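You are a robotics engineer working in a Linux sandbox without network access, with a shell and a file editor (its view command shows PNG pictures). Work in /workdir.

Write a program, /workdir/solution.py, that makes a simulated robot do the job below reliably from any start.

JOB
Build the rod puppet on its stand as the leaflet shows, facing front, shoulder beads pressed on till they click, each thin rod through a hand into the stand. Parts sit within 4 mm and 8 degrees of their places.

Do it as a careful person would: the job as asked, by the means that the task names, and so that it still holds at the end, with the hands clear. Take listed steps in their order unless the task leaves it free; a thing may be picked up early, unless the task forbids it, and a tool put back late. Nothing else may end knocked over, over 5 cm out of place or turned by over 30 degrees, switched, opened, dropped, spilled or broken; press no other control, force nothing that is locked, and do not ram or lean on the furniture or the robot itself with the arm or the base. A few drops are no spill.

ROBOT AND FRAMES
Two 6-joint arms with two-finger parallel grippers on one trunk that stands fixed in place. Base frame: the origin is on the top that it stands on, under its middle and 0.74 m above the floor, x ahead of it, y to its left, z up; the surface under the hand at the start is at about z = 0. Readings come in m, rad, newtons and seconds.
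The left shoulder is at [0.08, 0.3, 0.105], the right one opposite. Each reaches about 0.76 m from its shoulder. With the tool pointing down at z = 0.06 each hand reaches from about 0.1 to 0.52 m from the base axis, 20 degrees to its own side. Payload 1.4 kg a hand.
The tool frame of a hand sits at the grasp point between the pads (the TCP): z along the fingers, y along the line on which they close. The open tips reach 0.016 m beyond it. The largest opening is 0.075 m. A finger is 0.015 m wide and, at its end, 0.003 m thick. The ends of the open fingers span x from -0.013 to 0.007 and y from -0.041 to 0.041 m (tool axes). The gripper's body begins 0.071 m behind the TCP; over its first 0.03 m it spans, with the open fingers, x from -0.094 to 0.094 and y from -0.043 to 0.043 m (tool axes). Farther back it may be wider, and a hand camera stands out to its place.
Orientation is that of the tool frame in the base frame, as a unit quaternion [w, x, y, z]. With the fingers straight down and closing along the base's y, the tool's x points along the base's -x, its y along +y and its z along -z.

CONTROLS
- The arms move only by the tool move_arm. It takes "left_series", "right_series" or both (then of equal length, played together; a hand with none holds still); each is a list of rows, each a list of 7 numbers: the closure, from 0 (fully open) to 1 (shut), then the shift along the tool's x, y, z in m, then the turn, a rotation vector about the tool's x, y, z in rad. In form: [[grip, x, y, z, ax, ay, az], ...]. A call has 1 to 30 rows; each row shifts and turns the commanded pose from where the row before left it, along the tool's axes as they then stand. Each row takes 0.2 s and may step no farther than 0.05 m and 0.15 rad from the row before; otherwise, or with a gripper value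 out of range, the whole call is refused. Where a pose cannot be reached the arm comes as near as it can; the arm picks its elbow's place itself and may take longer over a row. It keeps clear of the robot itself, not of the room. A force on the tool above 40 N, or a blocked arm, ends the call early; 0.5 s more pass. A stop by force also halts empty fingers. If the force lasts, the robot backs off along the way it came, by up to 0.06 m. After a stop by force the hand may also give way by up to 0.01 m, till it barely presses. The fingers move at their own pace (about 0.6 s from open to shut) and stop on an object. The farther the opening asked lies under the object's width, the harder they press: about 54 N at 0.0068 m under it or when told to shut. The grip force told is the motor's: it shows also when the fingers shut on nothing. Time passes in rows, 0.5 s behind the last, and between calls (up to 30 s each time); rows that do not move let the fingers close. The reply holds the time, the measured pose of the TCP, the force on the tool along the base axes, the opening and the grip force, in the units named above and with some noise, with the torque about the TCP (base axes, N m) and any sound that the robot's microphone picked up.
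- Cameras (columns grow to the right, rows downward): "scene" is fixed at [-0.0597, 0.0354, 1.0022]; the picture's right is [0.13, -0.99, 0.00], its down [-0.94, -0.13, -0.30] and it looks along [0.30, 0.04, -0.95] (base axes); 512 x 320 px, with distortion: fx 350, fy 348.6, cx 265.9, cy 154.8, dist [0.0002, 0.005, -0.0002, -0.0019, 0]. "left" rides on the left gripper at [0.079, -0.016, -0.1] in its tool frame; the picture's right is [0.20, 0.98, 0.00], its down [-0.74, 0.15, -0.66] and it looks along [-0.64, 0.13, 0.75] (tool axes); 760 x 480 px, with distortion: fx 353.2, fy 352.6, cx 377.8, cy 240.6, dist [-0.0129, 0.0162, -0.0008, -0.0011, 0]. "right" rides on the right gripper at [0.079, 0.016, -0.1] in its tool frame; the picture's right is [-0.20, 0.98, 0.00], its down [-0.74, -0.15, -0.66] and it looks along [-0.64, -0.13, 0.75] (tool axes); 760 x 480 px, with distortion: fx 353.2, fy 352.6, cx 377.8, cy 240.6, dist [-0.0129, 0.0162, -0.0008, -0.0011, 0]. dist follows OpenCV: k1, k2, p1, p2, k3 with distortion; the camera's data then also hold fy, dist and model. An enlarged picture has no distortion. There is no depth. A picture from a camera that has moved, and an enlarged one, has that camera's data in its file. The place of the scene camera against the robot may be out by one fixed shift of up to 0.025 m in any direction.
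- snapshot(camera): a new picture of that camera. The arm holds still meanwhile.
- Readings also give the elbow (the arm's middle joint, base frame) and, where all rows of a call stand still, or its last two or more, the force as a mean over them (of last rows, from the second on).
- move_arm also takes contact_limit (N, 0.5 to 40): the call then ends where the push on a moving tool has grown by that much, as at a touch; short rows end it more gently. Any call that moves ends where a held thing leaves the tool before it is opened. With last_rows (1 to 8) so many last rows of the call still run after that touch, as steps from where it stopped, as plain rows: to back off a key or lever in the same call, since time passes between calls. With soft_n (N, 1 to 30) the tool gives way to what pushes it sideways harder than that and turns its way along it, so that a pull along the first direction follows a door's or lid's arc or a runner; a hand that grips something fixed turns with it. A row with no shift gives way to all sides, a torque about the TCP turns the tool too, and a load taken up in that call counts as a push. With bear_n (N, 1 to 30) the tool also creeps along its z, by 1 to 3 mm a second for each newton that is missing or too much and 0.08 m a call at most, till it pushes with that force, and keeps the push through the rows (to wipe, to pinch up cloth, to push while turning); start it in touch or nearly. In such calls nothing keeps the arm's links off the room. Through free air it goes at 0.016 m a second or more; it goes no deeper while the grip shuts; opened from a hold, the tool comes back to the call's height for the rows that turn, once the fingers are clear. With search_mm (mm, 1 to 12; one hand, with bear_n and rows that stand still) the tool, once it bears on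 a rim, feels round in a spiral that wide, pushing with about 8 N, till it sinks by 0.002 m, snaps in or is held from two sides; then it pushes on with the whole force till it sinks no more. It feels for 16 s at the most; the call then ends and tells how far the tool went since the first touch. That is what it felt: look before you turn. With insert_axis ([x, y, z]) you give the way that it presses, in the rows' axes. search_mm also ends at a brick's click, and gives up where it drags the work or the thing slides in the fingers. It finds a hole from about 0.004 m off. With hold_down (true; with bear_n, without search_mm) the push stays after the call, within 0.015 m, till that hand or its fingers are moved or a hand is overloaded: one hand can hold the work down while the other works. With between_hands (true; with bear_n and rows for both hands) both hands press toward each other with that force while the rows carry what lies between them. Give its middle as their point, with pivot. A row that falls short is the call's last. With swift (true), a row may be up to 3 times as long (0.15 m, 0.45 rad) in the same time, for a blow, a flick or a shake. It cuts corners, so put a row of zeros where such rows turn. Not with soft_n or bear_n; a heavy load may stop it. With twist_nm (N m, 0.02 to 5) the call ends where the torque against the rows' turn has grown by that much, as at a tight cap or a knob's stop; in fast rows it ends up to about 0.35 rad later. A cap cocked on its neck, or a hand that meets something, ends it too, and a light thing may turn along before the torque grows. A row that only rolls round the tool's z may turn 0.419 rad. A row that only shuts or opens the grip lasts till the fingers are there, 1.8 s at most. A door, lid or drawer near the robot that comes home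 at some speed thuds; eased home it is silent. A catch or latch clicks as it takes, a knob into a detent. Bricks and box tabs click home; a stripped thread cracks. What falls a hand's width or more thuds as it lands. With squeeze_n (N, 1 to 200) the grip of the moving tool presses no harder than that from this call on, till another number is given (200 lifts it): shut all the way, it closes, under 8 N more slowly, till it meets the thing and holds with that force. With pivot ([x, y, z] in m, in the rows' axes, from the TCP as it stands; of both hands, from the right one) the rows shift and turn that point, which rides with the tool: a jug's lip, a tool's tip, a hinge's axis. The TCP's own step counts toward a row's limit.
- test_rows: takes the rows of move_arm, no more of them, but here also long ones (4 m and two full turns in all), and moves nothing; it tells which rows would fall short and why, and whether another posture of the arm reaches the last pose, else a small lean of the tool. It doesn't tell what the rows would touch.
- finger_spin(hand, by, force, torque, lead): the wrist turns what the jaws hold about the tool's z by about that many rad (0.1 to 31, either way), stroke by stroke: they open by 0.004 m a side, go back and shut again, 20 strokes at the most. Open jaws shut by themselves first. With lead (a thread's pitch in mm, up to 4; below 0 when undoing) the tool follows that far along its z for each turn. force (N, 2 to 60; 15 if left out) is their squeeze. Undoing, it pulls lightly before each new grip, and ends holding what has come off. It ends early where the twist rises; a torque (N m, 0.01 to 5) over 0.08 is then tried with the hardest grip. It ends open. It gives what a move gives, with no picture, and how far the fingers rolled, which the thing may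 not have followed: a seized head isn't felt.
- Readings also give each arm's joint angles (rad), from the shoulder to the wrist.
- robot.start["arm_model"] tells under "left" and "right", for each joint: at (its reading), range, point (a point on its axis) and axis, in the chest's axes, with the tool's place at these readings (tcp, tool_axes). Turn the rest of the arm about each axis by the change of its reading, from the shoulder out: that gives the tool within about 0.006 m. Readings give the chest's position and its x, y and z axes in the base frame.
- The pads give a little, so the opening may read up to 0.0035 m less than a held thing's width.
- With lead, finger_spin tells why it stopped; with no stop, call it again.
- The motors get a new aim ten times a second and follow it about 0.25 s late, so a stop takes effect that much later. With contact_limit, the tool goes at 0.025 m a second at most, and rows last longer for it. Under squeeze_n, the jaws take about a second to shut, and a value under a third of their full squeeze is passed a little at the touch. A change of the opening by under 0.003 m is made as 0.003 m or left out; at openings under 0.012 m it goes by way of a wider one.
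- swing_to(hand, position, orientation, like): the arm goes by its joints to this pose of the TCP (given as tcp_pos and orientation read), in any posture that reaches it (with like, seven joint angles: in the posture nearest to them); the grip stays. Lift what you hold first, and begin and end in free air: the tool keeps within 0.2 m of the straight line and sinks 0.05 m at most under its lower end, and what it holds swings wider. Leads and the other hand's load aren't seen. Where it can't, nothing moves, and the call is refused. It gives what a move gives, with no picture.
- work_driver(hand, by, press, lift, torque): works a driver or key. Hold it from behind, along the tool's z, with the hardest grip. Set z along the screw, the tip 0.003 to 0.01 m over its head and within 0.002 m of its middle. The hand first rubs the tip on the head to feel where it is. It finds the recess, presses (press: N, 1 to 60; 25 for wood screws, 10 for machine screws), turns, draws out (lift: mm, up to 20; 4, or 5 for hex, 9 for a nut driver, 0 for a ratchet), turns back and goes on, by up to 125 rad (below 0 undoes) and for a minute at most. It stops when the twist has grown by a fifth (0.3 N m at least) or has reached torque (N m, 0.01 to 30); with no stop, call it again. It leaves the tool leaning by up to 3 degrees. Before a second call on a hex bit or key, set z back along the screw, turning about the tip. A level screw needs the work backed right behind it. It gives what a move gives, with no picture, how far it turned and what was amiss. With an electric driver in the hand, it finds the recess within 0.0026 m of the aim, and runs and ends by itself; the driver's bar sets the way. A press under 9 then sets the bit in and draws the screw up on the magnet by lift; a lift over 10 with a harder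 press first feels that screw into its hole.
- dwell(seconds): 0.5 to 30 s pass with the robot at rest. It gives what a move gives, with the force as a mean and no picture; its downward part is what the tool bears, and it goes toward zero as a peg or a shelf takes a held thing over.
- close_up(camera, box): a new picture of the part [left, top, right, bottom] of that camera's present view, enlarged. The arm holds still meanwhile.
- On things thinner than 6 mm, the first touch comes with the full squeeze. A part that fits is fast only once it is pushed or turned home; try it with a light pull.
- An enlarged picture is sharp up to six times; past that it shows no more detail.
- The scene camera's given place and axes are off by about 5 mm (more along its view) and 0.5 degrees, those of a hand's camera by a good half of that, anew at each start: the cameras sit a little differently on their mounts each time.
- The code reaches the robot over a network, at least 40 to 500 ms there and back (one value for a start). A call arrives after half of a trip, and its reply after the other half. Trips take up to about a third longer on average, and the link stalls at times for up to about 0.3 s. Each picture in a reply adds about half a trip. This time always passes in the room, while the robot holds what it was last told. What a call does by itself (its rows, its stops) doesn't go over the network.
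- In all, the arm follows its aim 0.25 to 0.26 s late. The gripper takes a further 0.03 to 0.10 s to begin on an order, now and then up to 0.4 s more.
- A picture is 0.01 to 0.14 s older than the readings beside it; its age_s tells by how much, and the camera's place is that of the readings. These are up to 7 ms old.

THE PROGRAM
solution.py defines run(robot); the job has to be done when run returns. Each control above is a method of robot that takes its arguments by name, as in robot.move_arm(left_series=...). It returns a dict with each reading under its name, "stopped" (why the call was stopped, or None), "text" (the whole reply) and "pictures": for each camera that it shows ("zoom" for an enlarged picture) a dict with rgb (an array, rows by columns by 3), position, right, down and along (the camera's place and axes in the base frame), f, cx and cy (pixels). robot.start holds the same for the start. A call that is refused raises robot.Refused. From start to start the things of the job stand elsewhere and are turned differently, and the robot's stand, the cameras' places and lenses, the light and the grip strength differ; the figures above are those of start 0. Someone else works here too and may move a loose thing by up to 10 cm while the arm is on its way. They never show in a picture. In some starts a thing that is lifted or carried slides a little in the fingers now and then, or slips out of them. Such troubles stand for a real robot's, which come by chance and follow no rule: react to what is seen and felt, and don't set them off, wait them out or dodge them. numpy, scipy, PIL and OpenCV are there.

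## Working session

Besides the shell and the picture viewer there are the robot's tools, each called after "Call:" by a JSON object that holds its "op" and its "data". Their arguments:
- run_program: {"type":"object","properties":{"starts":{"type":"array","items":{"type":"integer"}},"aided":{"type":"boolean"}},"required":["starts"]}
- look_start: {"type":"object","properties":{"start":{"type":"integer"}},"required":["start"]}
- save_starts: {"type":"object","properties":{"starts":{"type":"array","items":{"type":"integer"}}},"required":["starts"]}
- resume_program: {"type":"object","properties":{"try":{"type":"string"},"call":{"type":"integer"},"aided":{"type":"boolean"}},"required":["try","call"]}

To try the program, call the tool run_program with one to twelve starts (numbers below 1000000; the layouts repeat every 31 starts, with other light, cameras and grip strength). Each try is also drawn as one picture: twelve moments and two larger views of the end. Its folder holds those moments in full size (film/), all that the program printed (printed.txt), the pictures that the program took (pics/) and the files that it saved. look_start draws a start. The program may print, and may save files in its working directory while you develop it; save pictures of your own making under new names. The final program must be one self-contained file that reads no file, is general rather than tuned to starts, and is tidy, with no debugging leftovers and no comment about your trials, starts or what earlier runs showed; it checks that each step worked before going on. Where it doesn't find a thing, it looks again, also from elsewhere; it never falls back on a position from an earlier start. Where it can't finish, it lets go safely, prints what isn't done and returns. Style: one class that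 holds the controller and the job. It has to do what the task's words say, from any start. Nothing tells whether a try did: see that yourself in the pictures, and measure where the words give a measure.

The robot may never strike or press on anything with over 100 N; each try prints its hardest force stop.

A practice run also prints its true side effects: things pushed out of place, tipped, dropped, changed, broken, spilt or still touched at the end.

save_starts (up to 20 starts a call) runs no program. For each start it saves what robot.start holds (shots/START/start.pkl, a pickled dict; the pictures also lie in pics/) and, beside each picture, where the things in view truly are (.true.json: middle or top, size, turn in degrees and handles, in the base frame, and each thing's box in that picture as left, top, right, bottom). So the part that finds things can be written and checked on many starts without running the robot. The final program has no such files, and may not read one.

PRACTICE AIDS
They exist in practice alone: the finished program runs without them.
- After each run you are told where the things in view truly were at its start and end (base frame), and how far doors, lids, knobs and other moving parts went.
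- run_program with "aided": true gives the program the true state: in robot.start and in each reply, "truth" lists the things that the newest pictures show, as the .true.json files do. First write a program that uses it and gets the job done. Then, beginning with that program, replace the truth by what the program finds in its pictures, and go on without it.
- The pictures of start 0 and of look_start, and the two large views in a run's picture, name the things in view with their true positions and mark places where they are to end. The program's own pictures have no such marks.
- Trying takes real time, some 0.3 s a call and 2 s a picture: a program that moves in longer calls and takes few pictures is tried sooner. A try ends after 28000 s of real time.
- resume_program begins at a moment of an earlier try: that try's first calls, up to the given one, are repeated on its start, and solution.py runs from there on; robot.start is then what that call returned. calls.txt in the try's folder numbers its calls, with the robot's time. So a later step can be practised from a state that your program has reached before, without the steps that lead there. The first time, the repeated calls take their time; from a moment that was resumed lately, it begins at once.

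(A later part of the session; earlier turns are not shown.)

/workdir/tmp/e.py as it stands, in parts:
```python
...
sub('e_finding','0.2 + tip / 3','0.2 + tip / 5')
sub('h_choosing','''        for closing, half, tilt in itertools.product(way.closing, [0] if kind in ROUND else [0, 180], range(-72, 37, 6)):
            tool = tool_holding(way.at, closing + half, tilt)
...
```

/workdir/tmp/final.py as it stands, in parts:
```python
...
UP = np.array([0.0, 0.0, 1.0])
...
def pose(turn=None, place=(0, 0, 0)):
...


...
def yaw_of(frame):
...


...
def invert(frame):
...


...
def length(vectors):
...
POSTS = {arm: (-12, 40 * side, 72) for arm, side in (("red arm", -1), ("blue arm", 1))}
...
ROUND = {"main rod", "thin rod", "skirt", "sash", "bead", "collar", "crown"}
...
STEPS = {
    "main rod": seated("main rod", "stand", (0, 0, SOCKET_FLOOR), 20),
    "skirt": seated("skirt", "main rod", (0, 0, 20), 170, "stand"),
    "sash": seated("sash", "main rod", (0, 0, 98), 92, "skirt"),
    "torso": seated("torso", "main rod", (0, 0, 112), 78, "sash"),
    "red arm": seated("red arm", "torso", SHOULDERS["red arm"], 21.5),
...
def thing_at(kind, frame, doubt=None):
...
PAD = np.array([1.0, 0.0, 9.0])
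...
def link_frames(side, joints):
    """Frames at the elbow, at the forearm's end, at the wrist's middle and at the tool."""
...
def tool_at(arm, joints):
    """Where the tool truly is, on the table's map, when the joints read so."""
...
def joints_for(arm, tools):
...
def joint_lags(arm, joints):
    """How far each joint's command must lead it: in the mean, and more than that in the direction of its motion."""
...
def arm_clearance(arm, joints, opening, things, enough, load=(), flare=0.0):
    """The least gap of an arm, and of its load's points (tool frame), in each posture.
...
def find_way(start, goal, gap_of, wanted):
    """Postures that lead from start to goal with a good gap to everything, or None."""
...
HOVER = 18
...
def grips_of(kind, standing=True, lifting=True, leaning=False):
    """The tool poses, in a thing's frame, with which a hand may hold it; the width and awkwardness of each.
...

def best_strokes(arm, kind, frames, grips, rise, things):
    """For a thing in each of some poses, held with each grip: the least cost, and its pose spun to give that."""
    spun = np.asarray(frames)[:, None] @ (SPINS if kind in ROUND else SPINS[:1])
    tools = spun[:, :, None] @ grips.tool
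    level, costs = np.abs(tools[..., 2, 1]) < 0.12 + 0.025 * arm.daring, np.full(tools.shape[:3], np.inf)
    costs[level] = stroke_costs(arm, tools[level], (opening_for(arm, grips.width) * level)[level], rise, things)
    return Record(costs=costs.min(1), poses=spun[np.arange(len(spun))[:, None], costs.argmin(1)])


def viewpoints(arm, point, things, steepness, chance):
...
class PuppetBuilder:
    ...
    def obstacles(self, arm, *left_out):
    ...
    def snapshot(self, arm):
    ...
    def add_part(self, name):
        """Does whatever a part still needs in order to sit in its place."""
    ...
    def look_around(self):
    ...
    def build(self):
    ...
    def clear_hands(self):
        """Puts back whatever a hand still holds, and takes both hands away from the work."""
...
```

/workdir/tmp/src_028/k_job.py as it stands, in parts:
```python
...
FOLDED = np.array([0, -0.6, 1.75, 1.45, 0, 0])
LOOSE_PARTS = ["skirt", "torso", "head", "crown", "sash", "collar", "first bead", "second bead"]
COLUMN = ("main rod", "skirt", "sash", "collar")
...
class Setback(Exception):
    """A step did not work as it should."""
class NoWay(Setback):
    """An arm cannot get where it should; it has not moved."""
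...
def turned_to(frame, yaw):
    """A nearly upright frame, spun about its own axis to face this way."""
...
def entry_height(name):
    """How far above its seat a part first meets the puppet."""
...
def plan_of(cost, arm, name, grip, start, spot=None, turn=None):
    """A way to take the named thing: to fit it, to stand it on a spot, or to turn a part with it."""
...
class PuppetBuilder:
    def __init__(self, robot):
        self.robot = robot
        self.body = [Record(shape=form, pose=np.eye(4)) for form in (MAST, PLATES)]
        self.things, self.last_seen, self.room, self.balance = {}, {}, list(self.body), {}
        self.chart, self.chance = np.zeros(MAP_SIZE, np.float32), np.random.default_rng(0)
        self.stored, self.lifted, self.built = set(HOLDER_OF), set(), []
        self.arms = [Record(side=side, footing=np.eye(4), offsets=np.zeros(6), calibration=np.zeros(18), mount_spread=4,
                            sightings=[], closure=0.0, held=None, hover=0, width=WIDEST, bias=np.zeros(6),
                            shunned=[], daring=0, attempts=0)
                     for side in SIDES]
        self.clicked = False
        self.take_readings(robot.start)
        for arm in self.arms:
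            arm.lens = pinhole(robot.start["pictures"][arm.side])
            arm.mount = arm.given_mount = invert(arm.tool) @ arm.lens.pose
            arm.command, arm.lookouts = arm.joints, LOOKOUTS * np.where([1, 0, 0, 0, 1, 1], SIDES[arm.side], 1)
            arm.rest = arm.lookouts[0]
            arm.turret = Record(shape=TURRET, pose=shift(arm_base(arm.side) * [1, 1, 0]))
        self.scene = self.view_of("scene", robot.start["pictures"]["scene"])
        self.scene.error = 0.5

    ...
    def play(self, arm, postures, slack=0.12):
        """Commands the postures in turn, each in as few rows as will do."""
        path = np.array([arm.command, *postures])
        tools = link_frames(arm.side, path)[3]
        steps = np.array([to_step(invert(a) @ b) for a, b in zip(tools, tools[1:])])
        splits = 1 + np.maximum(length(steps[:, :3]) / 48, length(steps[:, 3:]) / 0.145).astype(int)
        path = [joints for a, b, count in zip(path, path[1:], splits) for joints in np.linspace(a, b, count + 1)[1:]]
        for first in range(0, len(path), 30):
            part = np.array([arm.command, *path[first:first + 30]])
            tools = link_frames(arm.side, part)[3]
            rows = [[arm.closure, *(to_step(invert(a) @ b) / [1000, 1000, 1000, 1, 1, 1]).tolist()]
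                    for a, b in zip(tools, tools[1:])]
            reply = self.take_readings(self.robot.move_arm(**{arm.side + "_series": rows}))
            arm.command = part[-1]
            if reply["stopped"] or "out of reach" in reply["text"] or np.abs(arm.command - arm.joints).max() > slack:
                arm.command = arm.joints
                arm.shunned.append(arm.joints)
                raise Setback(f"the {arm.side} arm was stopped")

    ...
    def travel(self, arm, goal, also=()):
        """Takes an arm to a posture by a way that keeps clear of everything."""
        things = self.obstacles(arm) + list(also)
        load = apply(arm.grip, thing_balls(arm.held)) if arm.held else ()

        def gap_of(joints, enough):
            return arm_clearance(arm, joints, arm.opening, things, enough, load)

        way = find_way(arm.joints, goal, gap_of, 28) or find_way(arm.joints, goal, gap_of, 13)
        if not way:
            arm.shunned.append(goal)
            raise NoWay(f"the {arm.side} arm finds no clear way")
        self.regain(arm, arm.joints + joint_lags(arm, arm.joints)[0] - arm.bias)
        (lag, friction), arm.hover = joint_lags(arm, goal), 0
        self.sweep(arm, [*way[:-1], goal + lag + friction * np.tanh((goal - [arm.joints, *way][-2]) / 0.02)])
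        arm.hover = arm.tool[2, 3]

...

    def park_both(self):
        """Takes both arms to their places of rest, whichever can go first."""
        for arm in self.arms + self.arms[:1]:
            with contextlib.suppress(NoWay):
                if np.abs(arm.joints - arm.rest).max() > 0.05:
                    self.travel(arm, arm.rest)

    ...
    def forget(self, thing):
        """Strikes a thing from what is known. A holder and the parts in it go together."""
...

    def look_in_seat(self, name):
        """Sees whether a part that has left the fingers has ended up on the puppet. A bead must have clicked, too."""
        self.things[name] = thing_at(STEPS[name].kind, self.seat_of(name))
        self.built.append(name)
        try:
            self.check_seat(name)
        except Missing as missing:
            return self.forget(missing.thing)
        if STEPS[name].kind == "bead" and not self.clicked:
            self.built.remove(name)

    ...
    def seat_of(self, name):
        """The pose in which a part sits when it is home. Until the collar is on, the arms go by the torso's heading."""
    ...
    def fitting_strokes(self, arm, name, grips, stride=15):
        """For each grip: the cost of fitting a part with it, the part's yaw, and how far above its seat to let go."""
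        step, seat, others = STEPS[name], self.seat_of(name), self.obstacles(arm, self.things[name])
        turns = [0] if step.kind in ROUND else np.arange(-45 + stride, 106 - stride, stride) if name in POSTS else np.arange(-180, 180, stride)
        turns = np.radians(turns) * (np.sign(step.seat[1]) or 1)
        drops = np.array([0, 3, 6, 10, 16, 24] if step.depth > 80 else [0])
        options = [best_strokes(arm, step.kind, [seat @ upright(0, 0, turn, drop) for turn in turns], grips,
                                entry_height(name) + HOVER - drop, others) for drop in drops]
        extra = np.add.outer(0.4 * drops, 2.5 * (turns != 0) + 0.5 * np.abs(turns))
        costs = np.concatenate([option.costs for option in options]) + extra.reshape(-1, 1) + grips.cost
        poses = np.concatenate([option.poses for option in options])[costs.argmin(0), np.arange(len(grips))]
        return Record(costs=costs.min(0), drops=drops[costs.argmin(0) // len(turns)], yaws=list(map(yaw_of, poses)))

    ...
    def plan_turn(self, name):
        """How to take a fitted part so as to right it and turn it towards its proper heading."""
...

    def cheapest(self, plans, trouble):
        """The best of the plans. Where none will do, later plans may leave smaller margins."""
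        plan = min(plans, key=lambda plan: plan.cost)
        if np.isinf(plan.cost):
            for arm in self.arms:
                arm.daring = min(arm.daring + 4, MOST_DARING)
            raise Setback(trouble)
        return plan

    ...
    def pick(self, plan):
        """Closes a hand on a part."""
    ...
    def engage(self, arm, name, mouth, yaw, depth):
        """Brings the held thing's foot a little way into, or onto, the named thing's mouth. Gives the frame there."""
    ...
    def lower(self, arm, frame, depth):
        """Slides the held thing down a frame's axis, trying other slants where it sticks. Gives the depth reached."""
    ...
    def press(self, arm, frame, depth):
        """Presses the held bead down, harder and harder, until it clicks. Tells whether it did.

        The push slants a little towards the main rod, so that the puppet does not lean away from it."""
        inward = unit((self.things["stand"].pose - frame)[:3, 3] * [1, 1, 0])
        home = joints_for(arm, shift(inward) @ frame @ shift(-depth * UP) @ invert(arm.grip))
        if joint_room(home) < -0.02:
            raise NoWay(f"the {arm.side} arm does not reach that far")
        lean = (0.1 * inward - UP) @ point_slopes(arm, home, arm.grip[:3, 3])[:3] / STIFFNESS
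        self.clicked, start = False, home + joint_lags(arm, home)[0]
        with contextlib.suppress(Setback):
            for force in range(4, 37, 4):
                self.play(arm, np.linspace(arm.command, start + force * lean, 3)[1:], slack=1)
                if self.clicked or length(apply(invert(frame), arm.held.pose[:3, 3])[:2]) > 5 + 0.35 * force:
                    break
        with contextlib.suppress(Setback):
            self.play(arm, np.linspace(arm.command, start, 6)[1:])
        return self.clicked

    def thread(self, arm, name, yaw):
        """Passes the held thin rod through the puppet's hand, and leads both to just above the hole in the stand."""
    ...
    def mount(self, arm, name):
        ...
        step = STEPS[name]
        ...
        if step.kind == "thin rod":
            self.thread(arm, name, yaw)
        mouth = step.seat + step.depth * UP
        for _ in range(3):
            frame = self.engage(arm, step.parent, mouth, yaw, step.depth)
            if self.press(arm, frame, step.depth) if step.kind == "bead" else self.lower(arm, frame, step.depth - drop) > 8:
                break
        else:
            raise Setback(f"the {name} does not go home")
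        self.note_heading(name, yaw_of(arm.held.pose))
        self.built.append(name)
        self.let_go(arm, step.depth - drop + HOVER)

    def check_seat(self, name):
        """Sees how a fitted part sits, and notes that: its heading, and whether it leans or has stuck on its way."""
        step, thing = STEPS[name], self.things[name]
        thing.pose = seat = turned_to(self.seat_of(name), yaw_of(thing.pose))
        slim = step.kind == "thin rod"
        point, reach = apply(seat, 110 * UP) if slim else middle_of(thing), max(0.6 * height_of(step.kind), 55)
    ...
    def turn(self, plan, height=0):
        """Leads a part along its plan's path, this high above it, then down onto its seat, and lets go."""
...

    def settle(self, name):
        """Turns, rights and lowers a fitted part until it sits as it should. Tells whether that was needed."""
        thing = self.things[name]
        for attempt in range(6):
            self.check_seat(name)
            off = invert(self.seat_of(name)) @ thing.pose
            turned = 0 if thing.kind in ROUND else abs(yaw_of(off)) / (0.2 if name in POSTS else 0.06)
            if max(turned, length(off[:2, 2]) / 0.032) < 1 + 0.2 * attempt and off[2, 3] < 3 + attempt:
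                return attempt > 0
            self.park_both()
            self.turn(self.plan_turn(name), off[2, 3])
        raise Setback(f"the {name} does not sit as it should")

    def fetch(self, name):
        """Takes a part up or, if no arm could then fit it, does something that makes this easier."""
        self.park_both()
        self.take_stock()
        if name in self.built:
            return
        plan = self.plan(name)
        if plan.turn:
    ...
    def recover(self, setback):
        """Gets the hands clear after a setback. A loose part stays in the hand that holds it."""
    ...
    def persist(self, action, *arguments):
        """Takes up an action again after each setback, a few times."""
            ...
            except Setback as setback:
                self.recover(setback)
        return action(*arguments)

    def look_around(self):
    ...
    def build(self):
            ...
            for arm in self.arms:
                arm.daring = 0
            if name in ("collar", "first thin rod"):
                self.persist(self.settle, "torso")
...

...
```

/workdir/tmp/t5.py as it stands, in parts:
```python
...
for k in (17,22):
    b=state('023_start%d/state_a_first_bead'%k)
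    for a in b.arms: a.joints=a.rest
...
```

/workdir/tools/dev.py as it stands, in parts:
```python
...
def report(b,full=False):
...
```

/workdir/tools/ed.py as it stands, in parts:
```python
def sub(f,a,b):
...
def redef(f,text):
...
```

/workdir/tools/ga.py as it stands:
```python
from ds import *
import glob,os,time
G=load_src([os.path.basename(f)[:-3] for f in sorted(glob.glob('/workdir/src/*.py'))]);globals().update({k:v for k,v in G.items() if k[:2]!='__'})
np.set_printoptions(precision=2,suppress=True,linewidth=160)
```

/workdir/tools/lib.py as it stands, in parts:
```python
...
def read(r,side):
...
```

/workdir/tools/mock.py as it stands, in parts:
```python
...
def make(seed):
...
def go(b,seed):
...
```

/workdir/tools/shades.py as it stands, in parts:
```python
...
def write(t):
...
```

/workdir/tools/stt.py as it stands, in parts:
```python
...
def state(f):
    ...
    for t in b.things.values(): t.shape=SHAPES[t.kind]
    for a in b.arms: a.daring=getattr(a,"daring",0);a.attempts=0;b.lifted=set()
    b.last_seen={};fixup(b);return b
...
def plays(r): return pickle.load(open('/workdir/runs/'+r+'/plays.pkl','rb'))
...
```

```bash
cd /workdir; cat tools/ed.py; cat tools/mock.py; cat tools/build.sh; cat > tmp/pr2.py <<'E'
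import sys;sys.path.insert(0,'/workdir/tools')
from stt import *
import glob
out=[]
for r in sorted(glob.glob('/workdir/runs/02[3-8]*')):
    r=os.path.basename(r)
    try: P=plays(r)
    except Exception: continue
    grp=[];last=None
    for p in P:
        if 'press' in p['by']:
            if last is None or p['call']!=last+1: grp.append([])
            grp[-1].append(p);last=p['call']
    for g in grp:
        if len(g)<4: continue
        p=g[-2];d=p['P'][-1]-p['q'];z=(link_frames(p['side'],g[0]['q0']+1e-4*np.eye(7,6))[3]@[1,0,9,1])[:,2];lev=(z[6]-z[:6])/1e-4
        out.append((abs(lev[3:]).max(),r,len(g)-1,lev[3:].round(),(d[3:]*1000).round()))
for o in sorted(out,key=lambda o:-o[0])[:28]: print(*o[1:])
print(np.percentile([o[0] for o in out],[10,50,75,90]))
E
OPENBLAS_NUM_THREADS=1 python tmp/pr2.py
```

```text
def sub(f,a,b):
    f='/workdir/src/'+f+'.py';s=open(f).read();assert a in s,a;open(f,'w').write(s.replace(a,b,1))
def redef(f,text):
    "replace the def (method or function) of the same name by the text"
    import re
    f='/workdir/src/'+f+'.py';s=open(f).read();text=text.strip('\n')+'\n'
    ind,name=re.search(r'^( *)def (\w+)\(',text,re.M).groups()
    m=re.search(r'^%sdef %s\(.*\n(?:\n*%s +\S.*\n)*'%(ind,name,ind),s,re.M);assert m,name
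    open(f,'w').write(s[:m.start()]+text+s[m.end():])
"kinematic mock of the whole job on recombined layouts: mock.py first last"
from stt import *
L=pickle.load(open('/workdir/tmp/layouts.pkl','rb'))
G['joint_lags']=lambda arm,j:(np.zeros(6),np.zeros(6))
class Mock(PuppetBuilder):
    def note(s,x): s.o+=' '+x
    def play(s,arm,P,slack=0): arm.joints=arm.command=np.array(P[-1]);s.correct(arm,np.zeros(3))
    def regain(s,*a): pass
    def open_to(s,arm,o): arm.closure=float(np.clip(1-o/75,0,1));arm.opening=o or arm.width-1.5
    def inspect(s,*a): pass
    def snapshot(s,a): pass
    def look_at_load(s,a): pass
    def holder_follows(s,*a): pass
    def forget(s,t): raise SystemError
    def take_stock(s): s.park_both()
    def enlarge(s,view,pixel,zoom):
        half=np.array(view.size)/zoom/2
        return Record(**{**vars(view),"f":view.f*zoom,"centre":(view.centre-pixel+half)*zoom})
    def know(s,spots,V): return sum((np.array([edge_knowledge(t,v,s.around(),a,r) for t,a,r in spots]) for v in V),np.zeros((len(spots),3,3)))
    def measure(s,arm,name,mouth,depth,wanted):
        parent,thing=s.things[name],arm.held
        path=joints_for(arm,np.array([shift(-d*UP)@arm.tool for d in np.linspace(0,depth+HOVER,4)]))
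        swept=[p for j in path[joint_room(path)>-0.5] for p in arm_things(arm,j,WIDEST)]
        spots=[(parent,apply(parent.pose,mouth),18),(thing,thing.pose[:3,3],foot_radius(thing.kind)+16)]
        v=vagueness(s.know(spots,s.observe(spots,55,wanted,[s.other(arm)],swept)))
        if v>max(1.3*wanted,1.0): s.note('vague%.1f'%v)
        if v>3.5: raise Setback('not seen')
        return parent.pose@shift(mouth)
    def press(s,arm,frame,depth): s.carry(arm,frame,-depth);return True
    def check_seat(s,name):
        t=s.things[name];t.pose=turned_to(s.seat_of(name),yaw_of(t.pose))
    def plan(s,n):
        p=PuppetBuilder.plan(s,n);s.note('%s%d:%.0f%s'%(p.arm.side[0],round(tilt(p.grip.tool)),p.cost,'T' if p.turn else 'M' if p.spot is not None else ''));return p
    def recover(s,e): s.note('['+str(e).replace('the ','')[:22]+']');PuppetBuilder.recover(s,e)
def make(seed):
    R=np.random.default_rng(seed);K=list(L)
    a=K[R.integers(len(K))] if R.random()<.75 else R.choice([5,9,21,23,16])
    b=state(L[a]['run']+'/state_a_main_rod');b.__class__=Mock
    old=b.things['stand'].pose;S=shift((*R.normal(0,12,2),0))@old
    for t in b.room[2:]+[b.things['stand']]: t.pose=S@invert(old)@t.pose
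    T=b.things;b.things={'stand':T['stand']}
    def gap(t):
        P=apply(t.pose,thing_balls(t))
        return [min(gap_to_shape(o.shape,apply(invert(o.pose),P)).min() for o in O) for O in(b.body+[x.turret for x in b.arms],b.room[2:]+list(b.things.values()))]
    for n in [*HOLDERS,*LOOSE_PARTS]:
        t=T[n]
        for _ in range(500):
            m=n if n in HOLDERS or 'bead' in n else LOOSE_PARTS[R.integers(6)]
            t.pose=S@L[K[R.integers(len(K))]]['things'][m]@upright(*R.normal(0,5 if n in HOLDERS else 20,2),0 if n in HOLDERS else R.uniform(0,6.28));t.pose[2,3]=0
            d=min(length(t.pose[:2,3]-x.turret.pose[:2,3]) for x in b.arms);g=gap(t)
            if d<555 and g[0]>7 and g[1]>(15 if n in HOLDERS else 25): break
        b.things[n]=t;b.things.update(contents(t,b.stored))
    for x in b.arms: x.joints=x.command=x.rest;x.tool=tool_at(x,x.joints);x.bias=np.zeros(6);x.shunned=[]
    b.layout=a;return b
def go(b,seed):
    t0=time.time();b.o='';ps=b.persist
    def p(f,*a):
        b.o+='|'+(a[0].replace(' ','')[:9] if a else '');return ps(f,*a)
    b.persist=p;r='ok'
    try: b.build()
    except (Setback,SystemError) as e: r='FAIL '+str(e)
    print(seed,b.layout,'%.0fs'%(time.time()-t0),r,'|'.join(x for x in b.o.split('|') if '[' in x or 'vague' in x)[:600],flush=True)
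if __name__=='__main__':
    for seed in (range(*map(int,sys.argv[1].split('-'))) if '-' in sys.argv[1] else map(int,sys.argv[1:])): go(make(seed),seed)
#!/bin/bash
# build.sh [out]: concatenates src into one file
python - "${1:-/workdir/tmp/final.py}" <<'P'
import glob,sys
open(sys.argv[1],'w').write('\n\n'.join(open(f).read().strip('\n')+'\n' for f in sorted(glob.glob('/workdir/src/*.py'))))
P
028_start6 4 [193.   9.  -0.] [291.  -5.  -7.]
028_start6 5 [189.   9.  -1.] [331. -12.  -7.]
028_start6 5 [188.   9.  -1.] [348. -13. -10.]
026_start51 4 [  25. -145.    2.] [  38. -169.   -2.]
023_start24 5 [132. -26.  -3.] [305. -65.   2.]
023_start24 5 [131. -25.  -2.] [307. -56.   5.]
027_start66 4 [  27. -129.   -2.] [   2. -170.    8.]
027_start68 5 [127. -30.  -0.] [291. -49.   0.]
025_start4 4 [  26. -127.   -3.] [   5. -163.   11.]
027_start68 5 [120. -30.  -1.] [303. -55.   3.]
027_start68 6 [120. -32.  -1.] [337. -74.   0.]
027_start67 4 [111. -27.  -1.] [181.  -1.  21.]
028_start0 5 [109.  -7.   1.] [248. -34.   1.]
027_start69 4 [109.   5.   2.] [207. -20.   3.]
027_start62 4 [109.  -4.   2.] [195. -20.   5.]
028_start11 4 [109.  -3.  -2.] [125.  20.   4.]
026_start73 4 [108.  -3.  -2.] [125.  20.  11.]
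027_start96 4 [108.  31.  -1.] [160.  22.  -9.]
023_start17 4 [107.  -3.   2.] [123.   2.  15.]
028_start11 4 [107. -12.  -2.] [201. -26.   5.]
025_start24 5 [106. -23.  -3.] [239. -51.  -1.]
027_start68 4 [104.   2.  -1.] [125.  20.  10.]
026_start76 4 [104. -10.   0.] [187. -28.   3.]
028_start7 4 [103.   5.   2.] [198. -22.   3.]
026_start48 4 [103.  -1.   2.] [125.  10.  10.]
026_start43 9 [103.   0.   0.] [275.  48.  22.]
025_start17 4 [101.  -2.   2.] [114.  10.  10.]
025_start4 5 [96. -3.  1.] [203. -29.  -7.]
[ 62.91  81.31  95.45 112.3 ]
```

```bash
cd /workdir; cat > tmp/e1.py <<'E'
import sys;sys.path.insert(0,'/workdir/tools')
from ed import *
sub('h_choosing','def best_strokes(arm, kind, frames, grips, rise, things):','''def pressing_costs(arm, tools):
    """How badly each pose suits a push downwards: the farther aside of the soft wrist the pads lie, the more it bends."""
    heights = (tool_at(arm, joints_for(arm, tools)[:, None] + np.eye(7, 6)[3:] / 1000) @ [*PAD, 1])[..., 2]
    levers = 1000 * np.abs(heights - heights[:, 3:]).max(1)
    return (np.fmax(levers - 75, 0) / 35) ** 2


def best_strokes(arm, kind, frames, grips, rise, things, pressing=False):''')
sub('h_choosing','''* level)[level], rise, things)
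''','''* level)[level], rise, things)
    if pressing:
        costs[level] += pressing_costs(arm, tools[level])
''')
sub('k_job','entry_height(name) + HOVER - drop, others) for drop in drops]','entry_height(name) + HOVER - drop, others, step.kind == "bead") for drop in drops]')
sub('k_job','shunned=[], daring=0, attempts=0)','shunned=[], daring=0, stops=0, attempts=0)')
sub('k_job','''                arm.command = arm.joints
                arm.shunned''','''                arm.command, arm.stops = arm.joints, arm.stops + 1
                arm.shunned''')
sub('k_job','''        """Takes an arm to a posture by a way that keeps clear of everything."""''','''        """Takes an arm to a posture by a way that keeps clear of everything, the more so if it has been stopped."""''')
sub('k_job','''        way = find_way(arm.joints, goal, gap_of, 28) or find_way(arm.joints, goal, gap_of, 13)
        if not way:
''','''        for gap in range(28 + 15 * min(arm.stops, 2), 0, -15):
            if way := find_way(arm.joints, goal, gap_of, gap):
                break
        else:
''')
sub('k_job','''    def park_both(self):
        """Takes both arms to their places of rest, whichever can go first."""
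        for arm in self.arms + self.arms[:1]:
            with contextlib.suppress(NoWay):
                if np.abs''','''    def park(self):
        """Takes the arms that hold nothing to their places of rest, whichever can go first."""
        for arm in self.arms + self.arms[:1]:
            with contextlib.suppress(Setback):
                if not arm.held and np.abs''')
s=open('/workdir/src/k_job.py').read().replace('park_both','park');open('/workdir/src/k_job.py','w').write(s)
redef('k_job','''
    def look_in_seat(self, name):
        """Sees whether a part that has left the fingers has ended up on the puppet."""
        self.things[name] = thing_at(STEPS[name].kind, self.seat_of(name))
        self.built.append(name)
        try:
            self.check_seat(name)
        except Missing as missing:
            self.forget(missing.thing)
''')
sub('k_job','''    def cheapest(self, plans, trouble):''','''    def plan_press(self, name):
        """How to take a bead that sits loosely on its pin, so as to press it home."""
        grips, plans = grips_of("bead"), []
        for arm in self.arms:
            strokes = self.fitting_strokes(arm, name, grips)
            k = strokes.costs.argmin()
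            plans.append(plan_of(strokes.costs[k], arm, name, grips[k], turned_to(self.seat_of(name), strokes.yaws[k])))
        return self.cheapest(plans, f"no arm can press the {name}")

    def cheapest(self, plans, trouble):''')
sub('k_job','''        self.clicked, start = False, home + joint_lags(arm, home)[0]
''','''        start = home + joint_lags(arm, home)[0]
''')
sub('k_job','''            self.thread(arm, name, yaw)
        mouth = step.seat + step.depth * UP
        for _ in range(3):
            frame = self.engage(arm, step.parent, mouth, yaw, step.depth)
            if self.press(arm, frame, step.depth) if step.kind == "bead" else self.lower(arm, frame, step.depth - drop) > 8:
                break
        else:
''','''            self.thread(arm, name, yaw)
        self.send_home(arm, name, yaw, drop)

    def send_home(self, arm, name, yaw, drop=0):
        """Slides or presses the held part down to its seat, or to a drop above that, and lets go.

        A bead that does not click is left on its pin, as pulling it off could lift the whole puppet."""
        step = STEPS[name]
        for last in (False, False, True):
            frame = self.engage(arm, step.parent, step.seat + step.depth * UP, yaw, step.depth)
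            if step.kind == "bead":
                if last or self.press(arm, frame, step.depth):
                    break
            elif self.lower(arm, frame, step.depth - drop) > 8:
                break
        else:
''')
redef('k_job','''
    def settle(self, name):
        """Presses, turns, rights and lowers a fitted part until it sits as it should. Tells whether that was needed."""
        thing = self.things[name]
        for attempt in range(6):
            self.check_seat(name)
            off, loose = invert(self.seat_of(name)) @ thing.pose, thing.kind == "bead" and not self.clicked
            turned = 0 if thing.kind in ROUND else abs(yaw_of(off)) / (0.2 if name in POSTS else 0.06)
            if max(turned, length(off[:2, 2]) / 0.032) < 1 + 0.2 * attempt and off[2, 3] < 3 + attempt and not loose:
                return attempt > 0
            self.park()
            if loose:
                plan = self.plan_press(name)
                self.pick(plan)
                self.built.remove(name)
                self.send_home(plan.arm, name, yaw_of(plan.start))
            else:
                self.turn(self.plan_turn(name), off[2, 3])
        raise Setback(f"the {name} does not sit as it should")
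''')
sub('k_job','''                self.recover(setback)
        return action''','''                self.recover(setback)
                self.park()
        return action''')
sub('k_job','''                arm.daring = 0
''','''                arm.daring = arm.stops = 0
''')
sub('k_job','''            self.play(arm, np.linspace(arm.command, start, 6)[1:])
        return self.clicked''','''            self.play(arm, np.linspace(arm.command, start, 6)[1:])
        if not self.clicked:
            arm.shunned.append(arm.joints)
        return self.clicked''')
E
python tmp/e1.py; sed -i 's/park_both/park/g; s/s.carry(arm,frame,-depth);return True/s.carry(arm,frame,-depth);s.clicked=True;s.note("lev%.1f"%pressing_costs(arm,arm.tool[None])[0]);return True/' tools/mock.py; sed -i 's/a.attempts=0;/a.attempts=a.stops=0;/' tools/stt.py tools/dev.py; grep -l park_both tools/*; grep -n NoWay src/*; cd tools; python undef.py; cat ga.py
```

```text
src/k_job.py:18:class NoWay(Setback):
src/k_job.py:130:            raise NoWay(f"the {arm.side} arm does not reach that far")
src/k_job.py:160:            raise NoWay(f"the {arm.side} arm finds no clear way")
src/k_job.py:937:            raise NoWay(f"the {arm.side} arm does not reach that far")
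self attrs unknown set() lines 2461 longest 150
from ds import *
import glob,os,time
G=load_src([os.path.basename(f)[:-3] for f in sorted(glob.glob('/workdir/src/*.py'))]);globals().update({k:v for k,v in G.items() if k[:2]!='__'})
np.set_printoptions(precision=2,suppress=True,linewidth=160)grep: tools/__pycache__: Is a directory
```

```bash
cd /workdir; python - <<'E'
import sys;sys.path.insert(0,'/workdir/tools')
from ed import *
sub('k_job','''class NoWay(Setback):
    """An arm cannot get where it should; it has not moved."""


''','')
s=open('/workdir/src/k_job.py').read().replace('NoWay','Setback');open('/workdir/src/k_job.py','w').write(s)
E
grep -n NoWay tools/*.py; cat > tools/mbead.py <<'E'
from mock import *
seen=set();k0=int(sys.argv[1])
for f in sorted(glob.glob('/workdir/runs/02[2-8]*/state_a_first_bead.pkl'))[::-1]:
    r=f.split('/')[3];k=int(r.split('start')[1])%31
    if k in seen or k%2!=k0: continue
    seen.add(k);b=state(r+'/state_a_first_bead');b.__class__=Mock;b.o='';t0=time.time()
    for a in b.arms: a.shunned=[]
    try:
        for n in('first bead','second bead'): b.o+=' |';b.persist(b.add_part,n)
        b.o+=' |';b.persist(b.settle,'torso')
    except Exception as e: b.o+=repr(e)
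    print(k,r,'%.0fs'%(time.time()-t0),b.o,flush=True)
E
cd tools; export OPENBLAS_NUM_THREADS=1; (timeout 560 python mbead.py 0 > ../tmp/mb0.txt 2>&1 &); timeout 560 python mbead.py 1; cat ../tmp/mb0.txt
```

```text
9 028_start9 7s  | r-30:5 lev0.0 | r-24:6 lev0.0 |
7 028_start7 4s  | r-30:6 lev0.0 | r-30:5 lev0.1 |
5 028_start5 4s  | r-42:7 lev0.1 | r-36:7 lev0.0 |
3 028_start3 6s  | l-30:6 lev0.0 | r-42:9 lev0.3 |
11 028_start11 15s  | r-36:9 lev0.8 | r18:13M l-30:6 lev0.0 |
1 028_start1 6s  | r-24:4 lev0.0 | r-30:4 lev0.0 |
25 027_start87 6s  | r-24:5 lev0.0 | r-30:5 lev0.0 |
23 027_start85 6s  | r-30:5 lev0.0 | r-24:5 lev0.0 |
21 026_start52 5s  | r-36:7 lev0.0 | r-42:7 lev0.0 |
17 026_start48 25s  | [no arm can take first ] r30:16M l-24:5 lev0.0 | r-30:6 lev0.0 |
19 025_start19 6s  | r-24:4 lev0.0 | r-30:4 lev0.0 |
13 022_start44 6s  | r-30:9 lev0.0 | r-30:6 lev0.1 |
6 028_start6 5s  | r-36:9 lev0.7 | r-30:6 lev0.0 |
4 028_start4 10s  | r0:11M r-30:5 lev0.0 | r-24:5 lev0.0 |
2 028_start2 2s  | r-24:5 lev0.0 | r-30:5 lev0.0 |
10 028_start10 6s  | r-30:5 lev0.1 | r-30:5 lev0.1 |
0 028_start0 4s  | r-30:6 lev0.0 | r-30:5 lev0.1 |
8 027_start70 4s  | l-36:7 lev0.1 | r-30:7 lev0.0 |
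14 026_start76 4s  | r-30:6 lev0.0 | r-30:5 lev0.0 |
26 026_start57 4s  | l-30:6 lev0.0 | r-30:6 lev0.0 |
20 026_start51 13s  | r-30:7 lev0.0 | r18:12M r-30:5 lev0.1 |
18 026_start49 5s  | r-30:5 lev0.0 | r-24:5 lev0.0 |
16 026_start47 4s  | r-42:7 lev0.1 | r-36:6 lev0.0 |
12 026_start43 6s  | l-48:10 lev0.0 | r-30:6 lev0.0 |
```

```bash
cd /workdir/tools; export OPENBLAS_NUM_THREADS=1; cat > ../tmp/m35.py <<'E'
import sys;sys.path.insert(0,'/workdir/tools')
from mock import *
import traceback
b=make(35);b.o=''
for n,t in b.things.items(): print(n,t.pose[:3,3].round())
b.persist(b.add_part,'main rod')
try: b.add_part('skirt')
except Setback as e:
    print([f.name for f in traceback.extract_tb(e.__traceback__)],b.o)
    a=b.arms[1];g=a.shunned[-1];print(a.joints,g,tool_at(a,g)[:3,3])
    for t in b.obstacles(a):
        c=arm_clearance(a,np.array([a.joints,g]),a.opening,[t],60)
        if c.min()<40: print(getattr(t,'kind','?'),t.pose[:3,3],c)
E
python ../tmp/m35.py
```

```text
stand [ 288. -177.    0.]
rod holder [ 496. -406.    0.]
main rod [ 450. -347.    6.]
first thin rod [ 500. -403.    6.]
second thin rod [ 546. -455.    6.]
arm holder [ 358. -463.    0.]
red arm [ 359. -422.   72.]
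blue arm [ 380. -499.   72.]
skirt [-84.  -4.   0.]
torso [ 124. -126.    0.]
head [ 53. 182.   0.]
crown [219. 205.   0.]
sash [ 199. -266.    0.]
collar [123.  57.   0.]
first bead [ 401. -645.    0.]
second bead [ 336. -699.    0.]
['<module>', 'add_part', 'fetch', 'pick', 'travel']  r-36:4 r-54:13
[-1.2  -0.6   1.75  1.45  0.    0.  ] [ 2.42  0.2   1.66  1.36 -0.96  1.8 ] [-88.98  -7.94 134.11]
? [ 4.46  7.05 -1.96] [60.    8.41]
? [ 4.46  7.05 -1.96] [60.   15.29]
? [ 288.16 -176.83    0.16] [60.   15.29]
? [ 288.16 -176.83    0.16] [60.   15.29]
? [ 288.16 -176.83    0.16] [60.   15.29]
leaflet [438.54 -65.65   0.16] [60.   15.29]
stand [ 288.16 -176.83    0.16] [60.   15.29]
rod holder [ 495.81 -406.19    0.  ] [60.   15.29]
main rod [ 288.15 -176.83    6.16] [60.   15.29]
thin rod [ 499.53 -402.86    6.  ] [60.   15.29]
thin rod [ 546.21 -455.02    6.04] [60.   15.29]
arm holder [ 358.12 -463.49    0.  ] [60.   15.29]
red arm [ 359.08 -421.73   71.99] [60.   15.29]
blue arm [ 380.34 -498.85   72.  ] [60.   15.29]
skirt [-83.88  -3.64   0.  ] [60.   15.29]
torso [ 123.65 -126.25    0.  ] [60.   15.29]
head [ 52.94 181.75   0.  ] [60.   15.29]
crown [218.65 205.26   0.  ] [60.   15.29]
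sash [ 199.38 -265.64    0.  ] [60.   15.29]
collar [122.62  57.26   0.  ] [60.   15.29]
bead [ 401.15 -644.57    0.  ] [60.   15.29]
bead [ 335.88 -699.09    0.  ] [60.   15.29]
? [ 63.01 308.01  -2.23] [60.   15.29]
? [-40.9  227.58 321.19] [60.   15.29]
? [107.93 356.32 478.99] [60.   15.29]
? [136.83 379.24 414.49] [60.   15.29]
? [170.31 408.09 248.55] [60.   15.29]
```

```bash
cd /workdir; cp -r src tmp/src_029; cat > tmp/exp.py <<'E'
import os
K=int(os.getcwd().split('start')[1].split('_')[0])
if K in(72,50):
    _p=PuppetBuilder.press;N=[0]
    def press(s,*a):
        N[0]+=1
        if N[0] in((1,2) if K==72 else (2,3)): log('INJECT no press');return False
        return _p(s,*a)
    PuppetBuilder.press=press
try:
    b.look_around()
    b.build();b.clear_hands();b.robot.snapshot(camera='scene');print('done');log('END',report(b,True))
except Exception as e:
    log('ERROR',[(f.name,f.lineno) for f in traceback.extract_tb(e.__traceback__)],repr(e));print(b.built[-1:],repr(e))
pickle.dump(S.plays,open('plays.pkl','wb'));pickle.dump(S.truths,open('truths.pkl','wb'))
E
df -h /workdir | tail -1
```

```text
/dev/vda        252G   35G   47G  43% /
```

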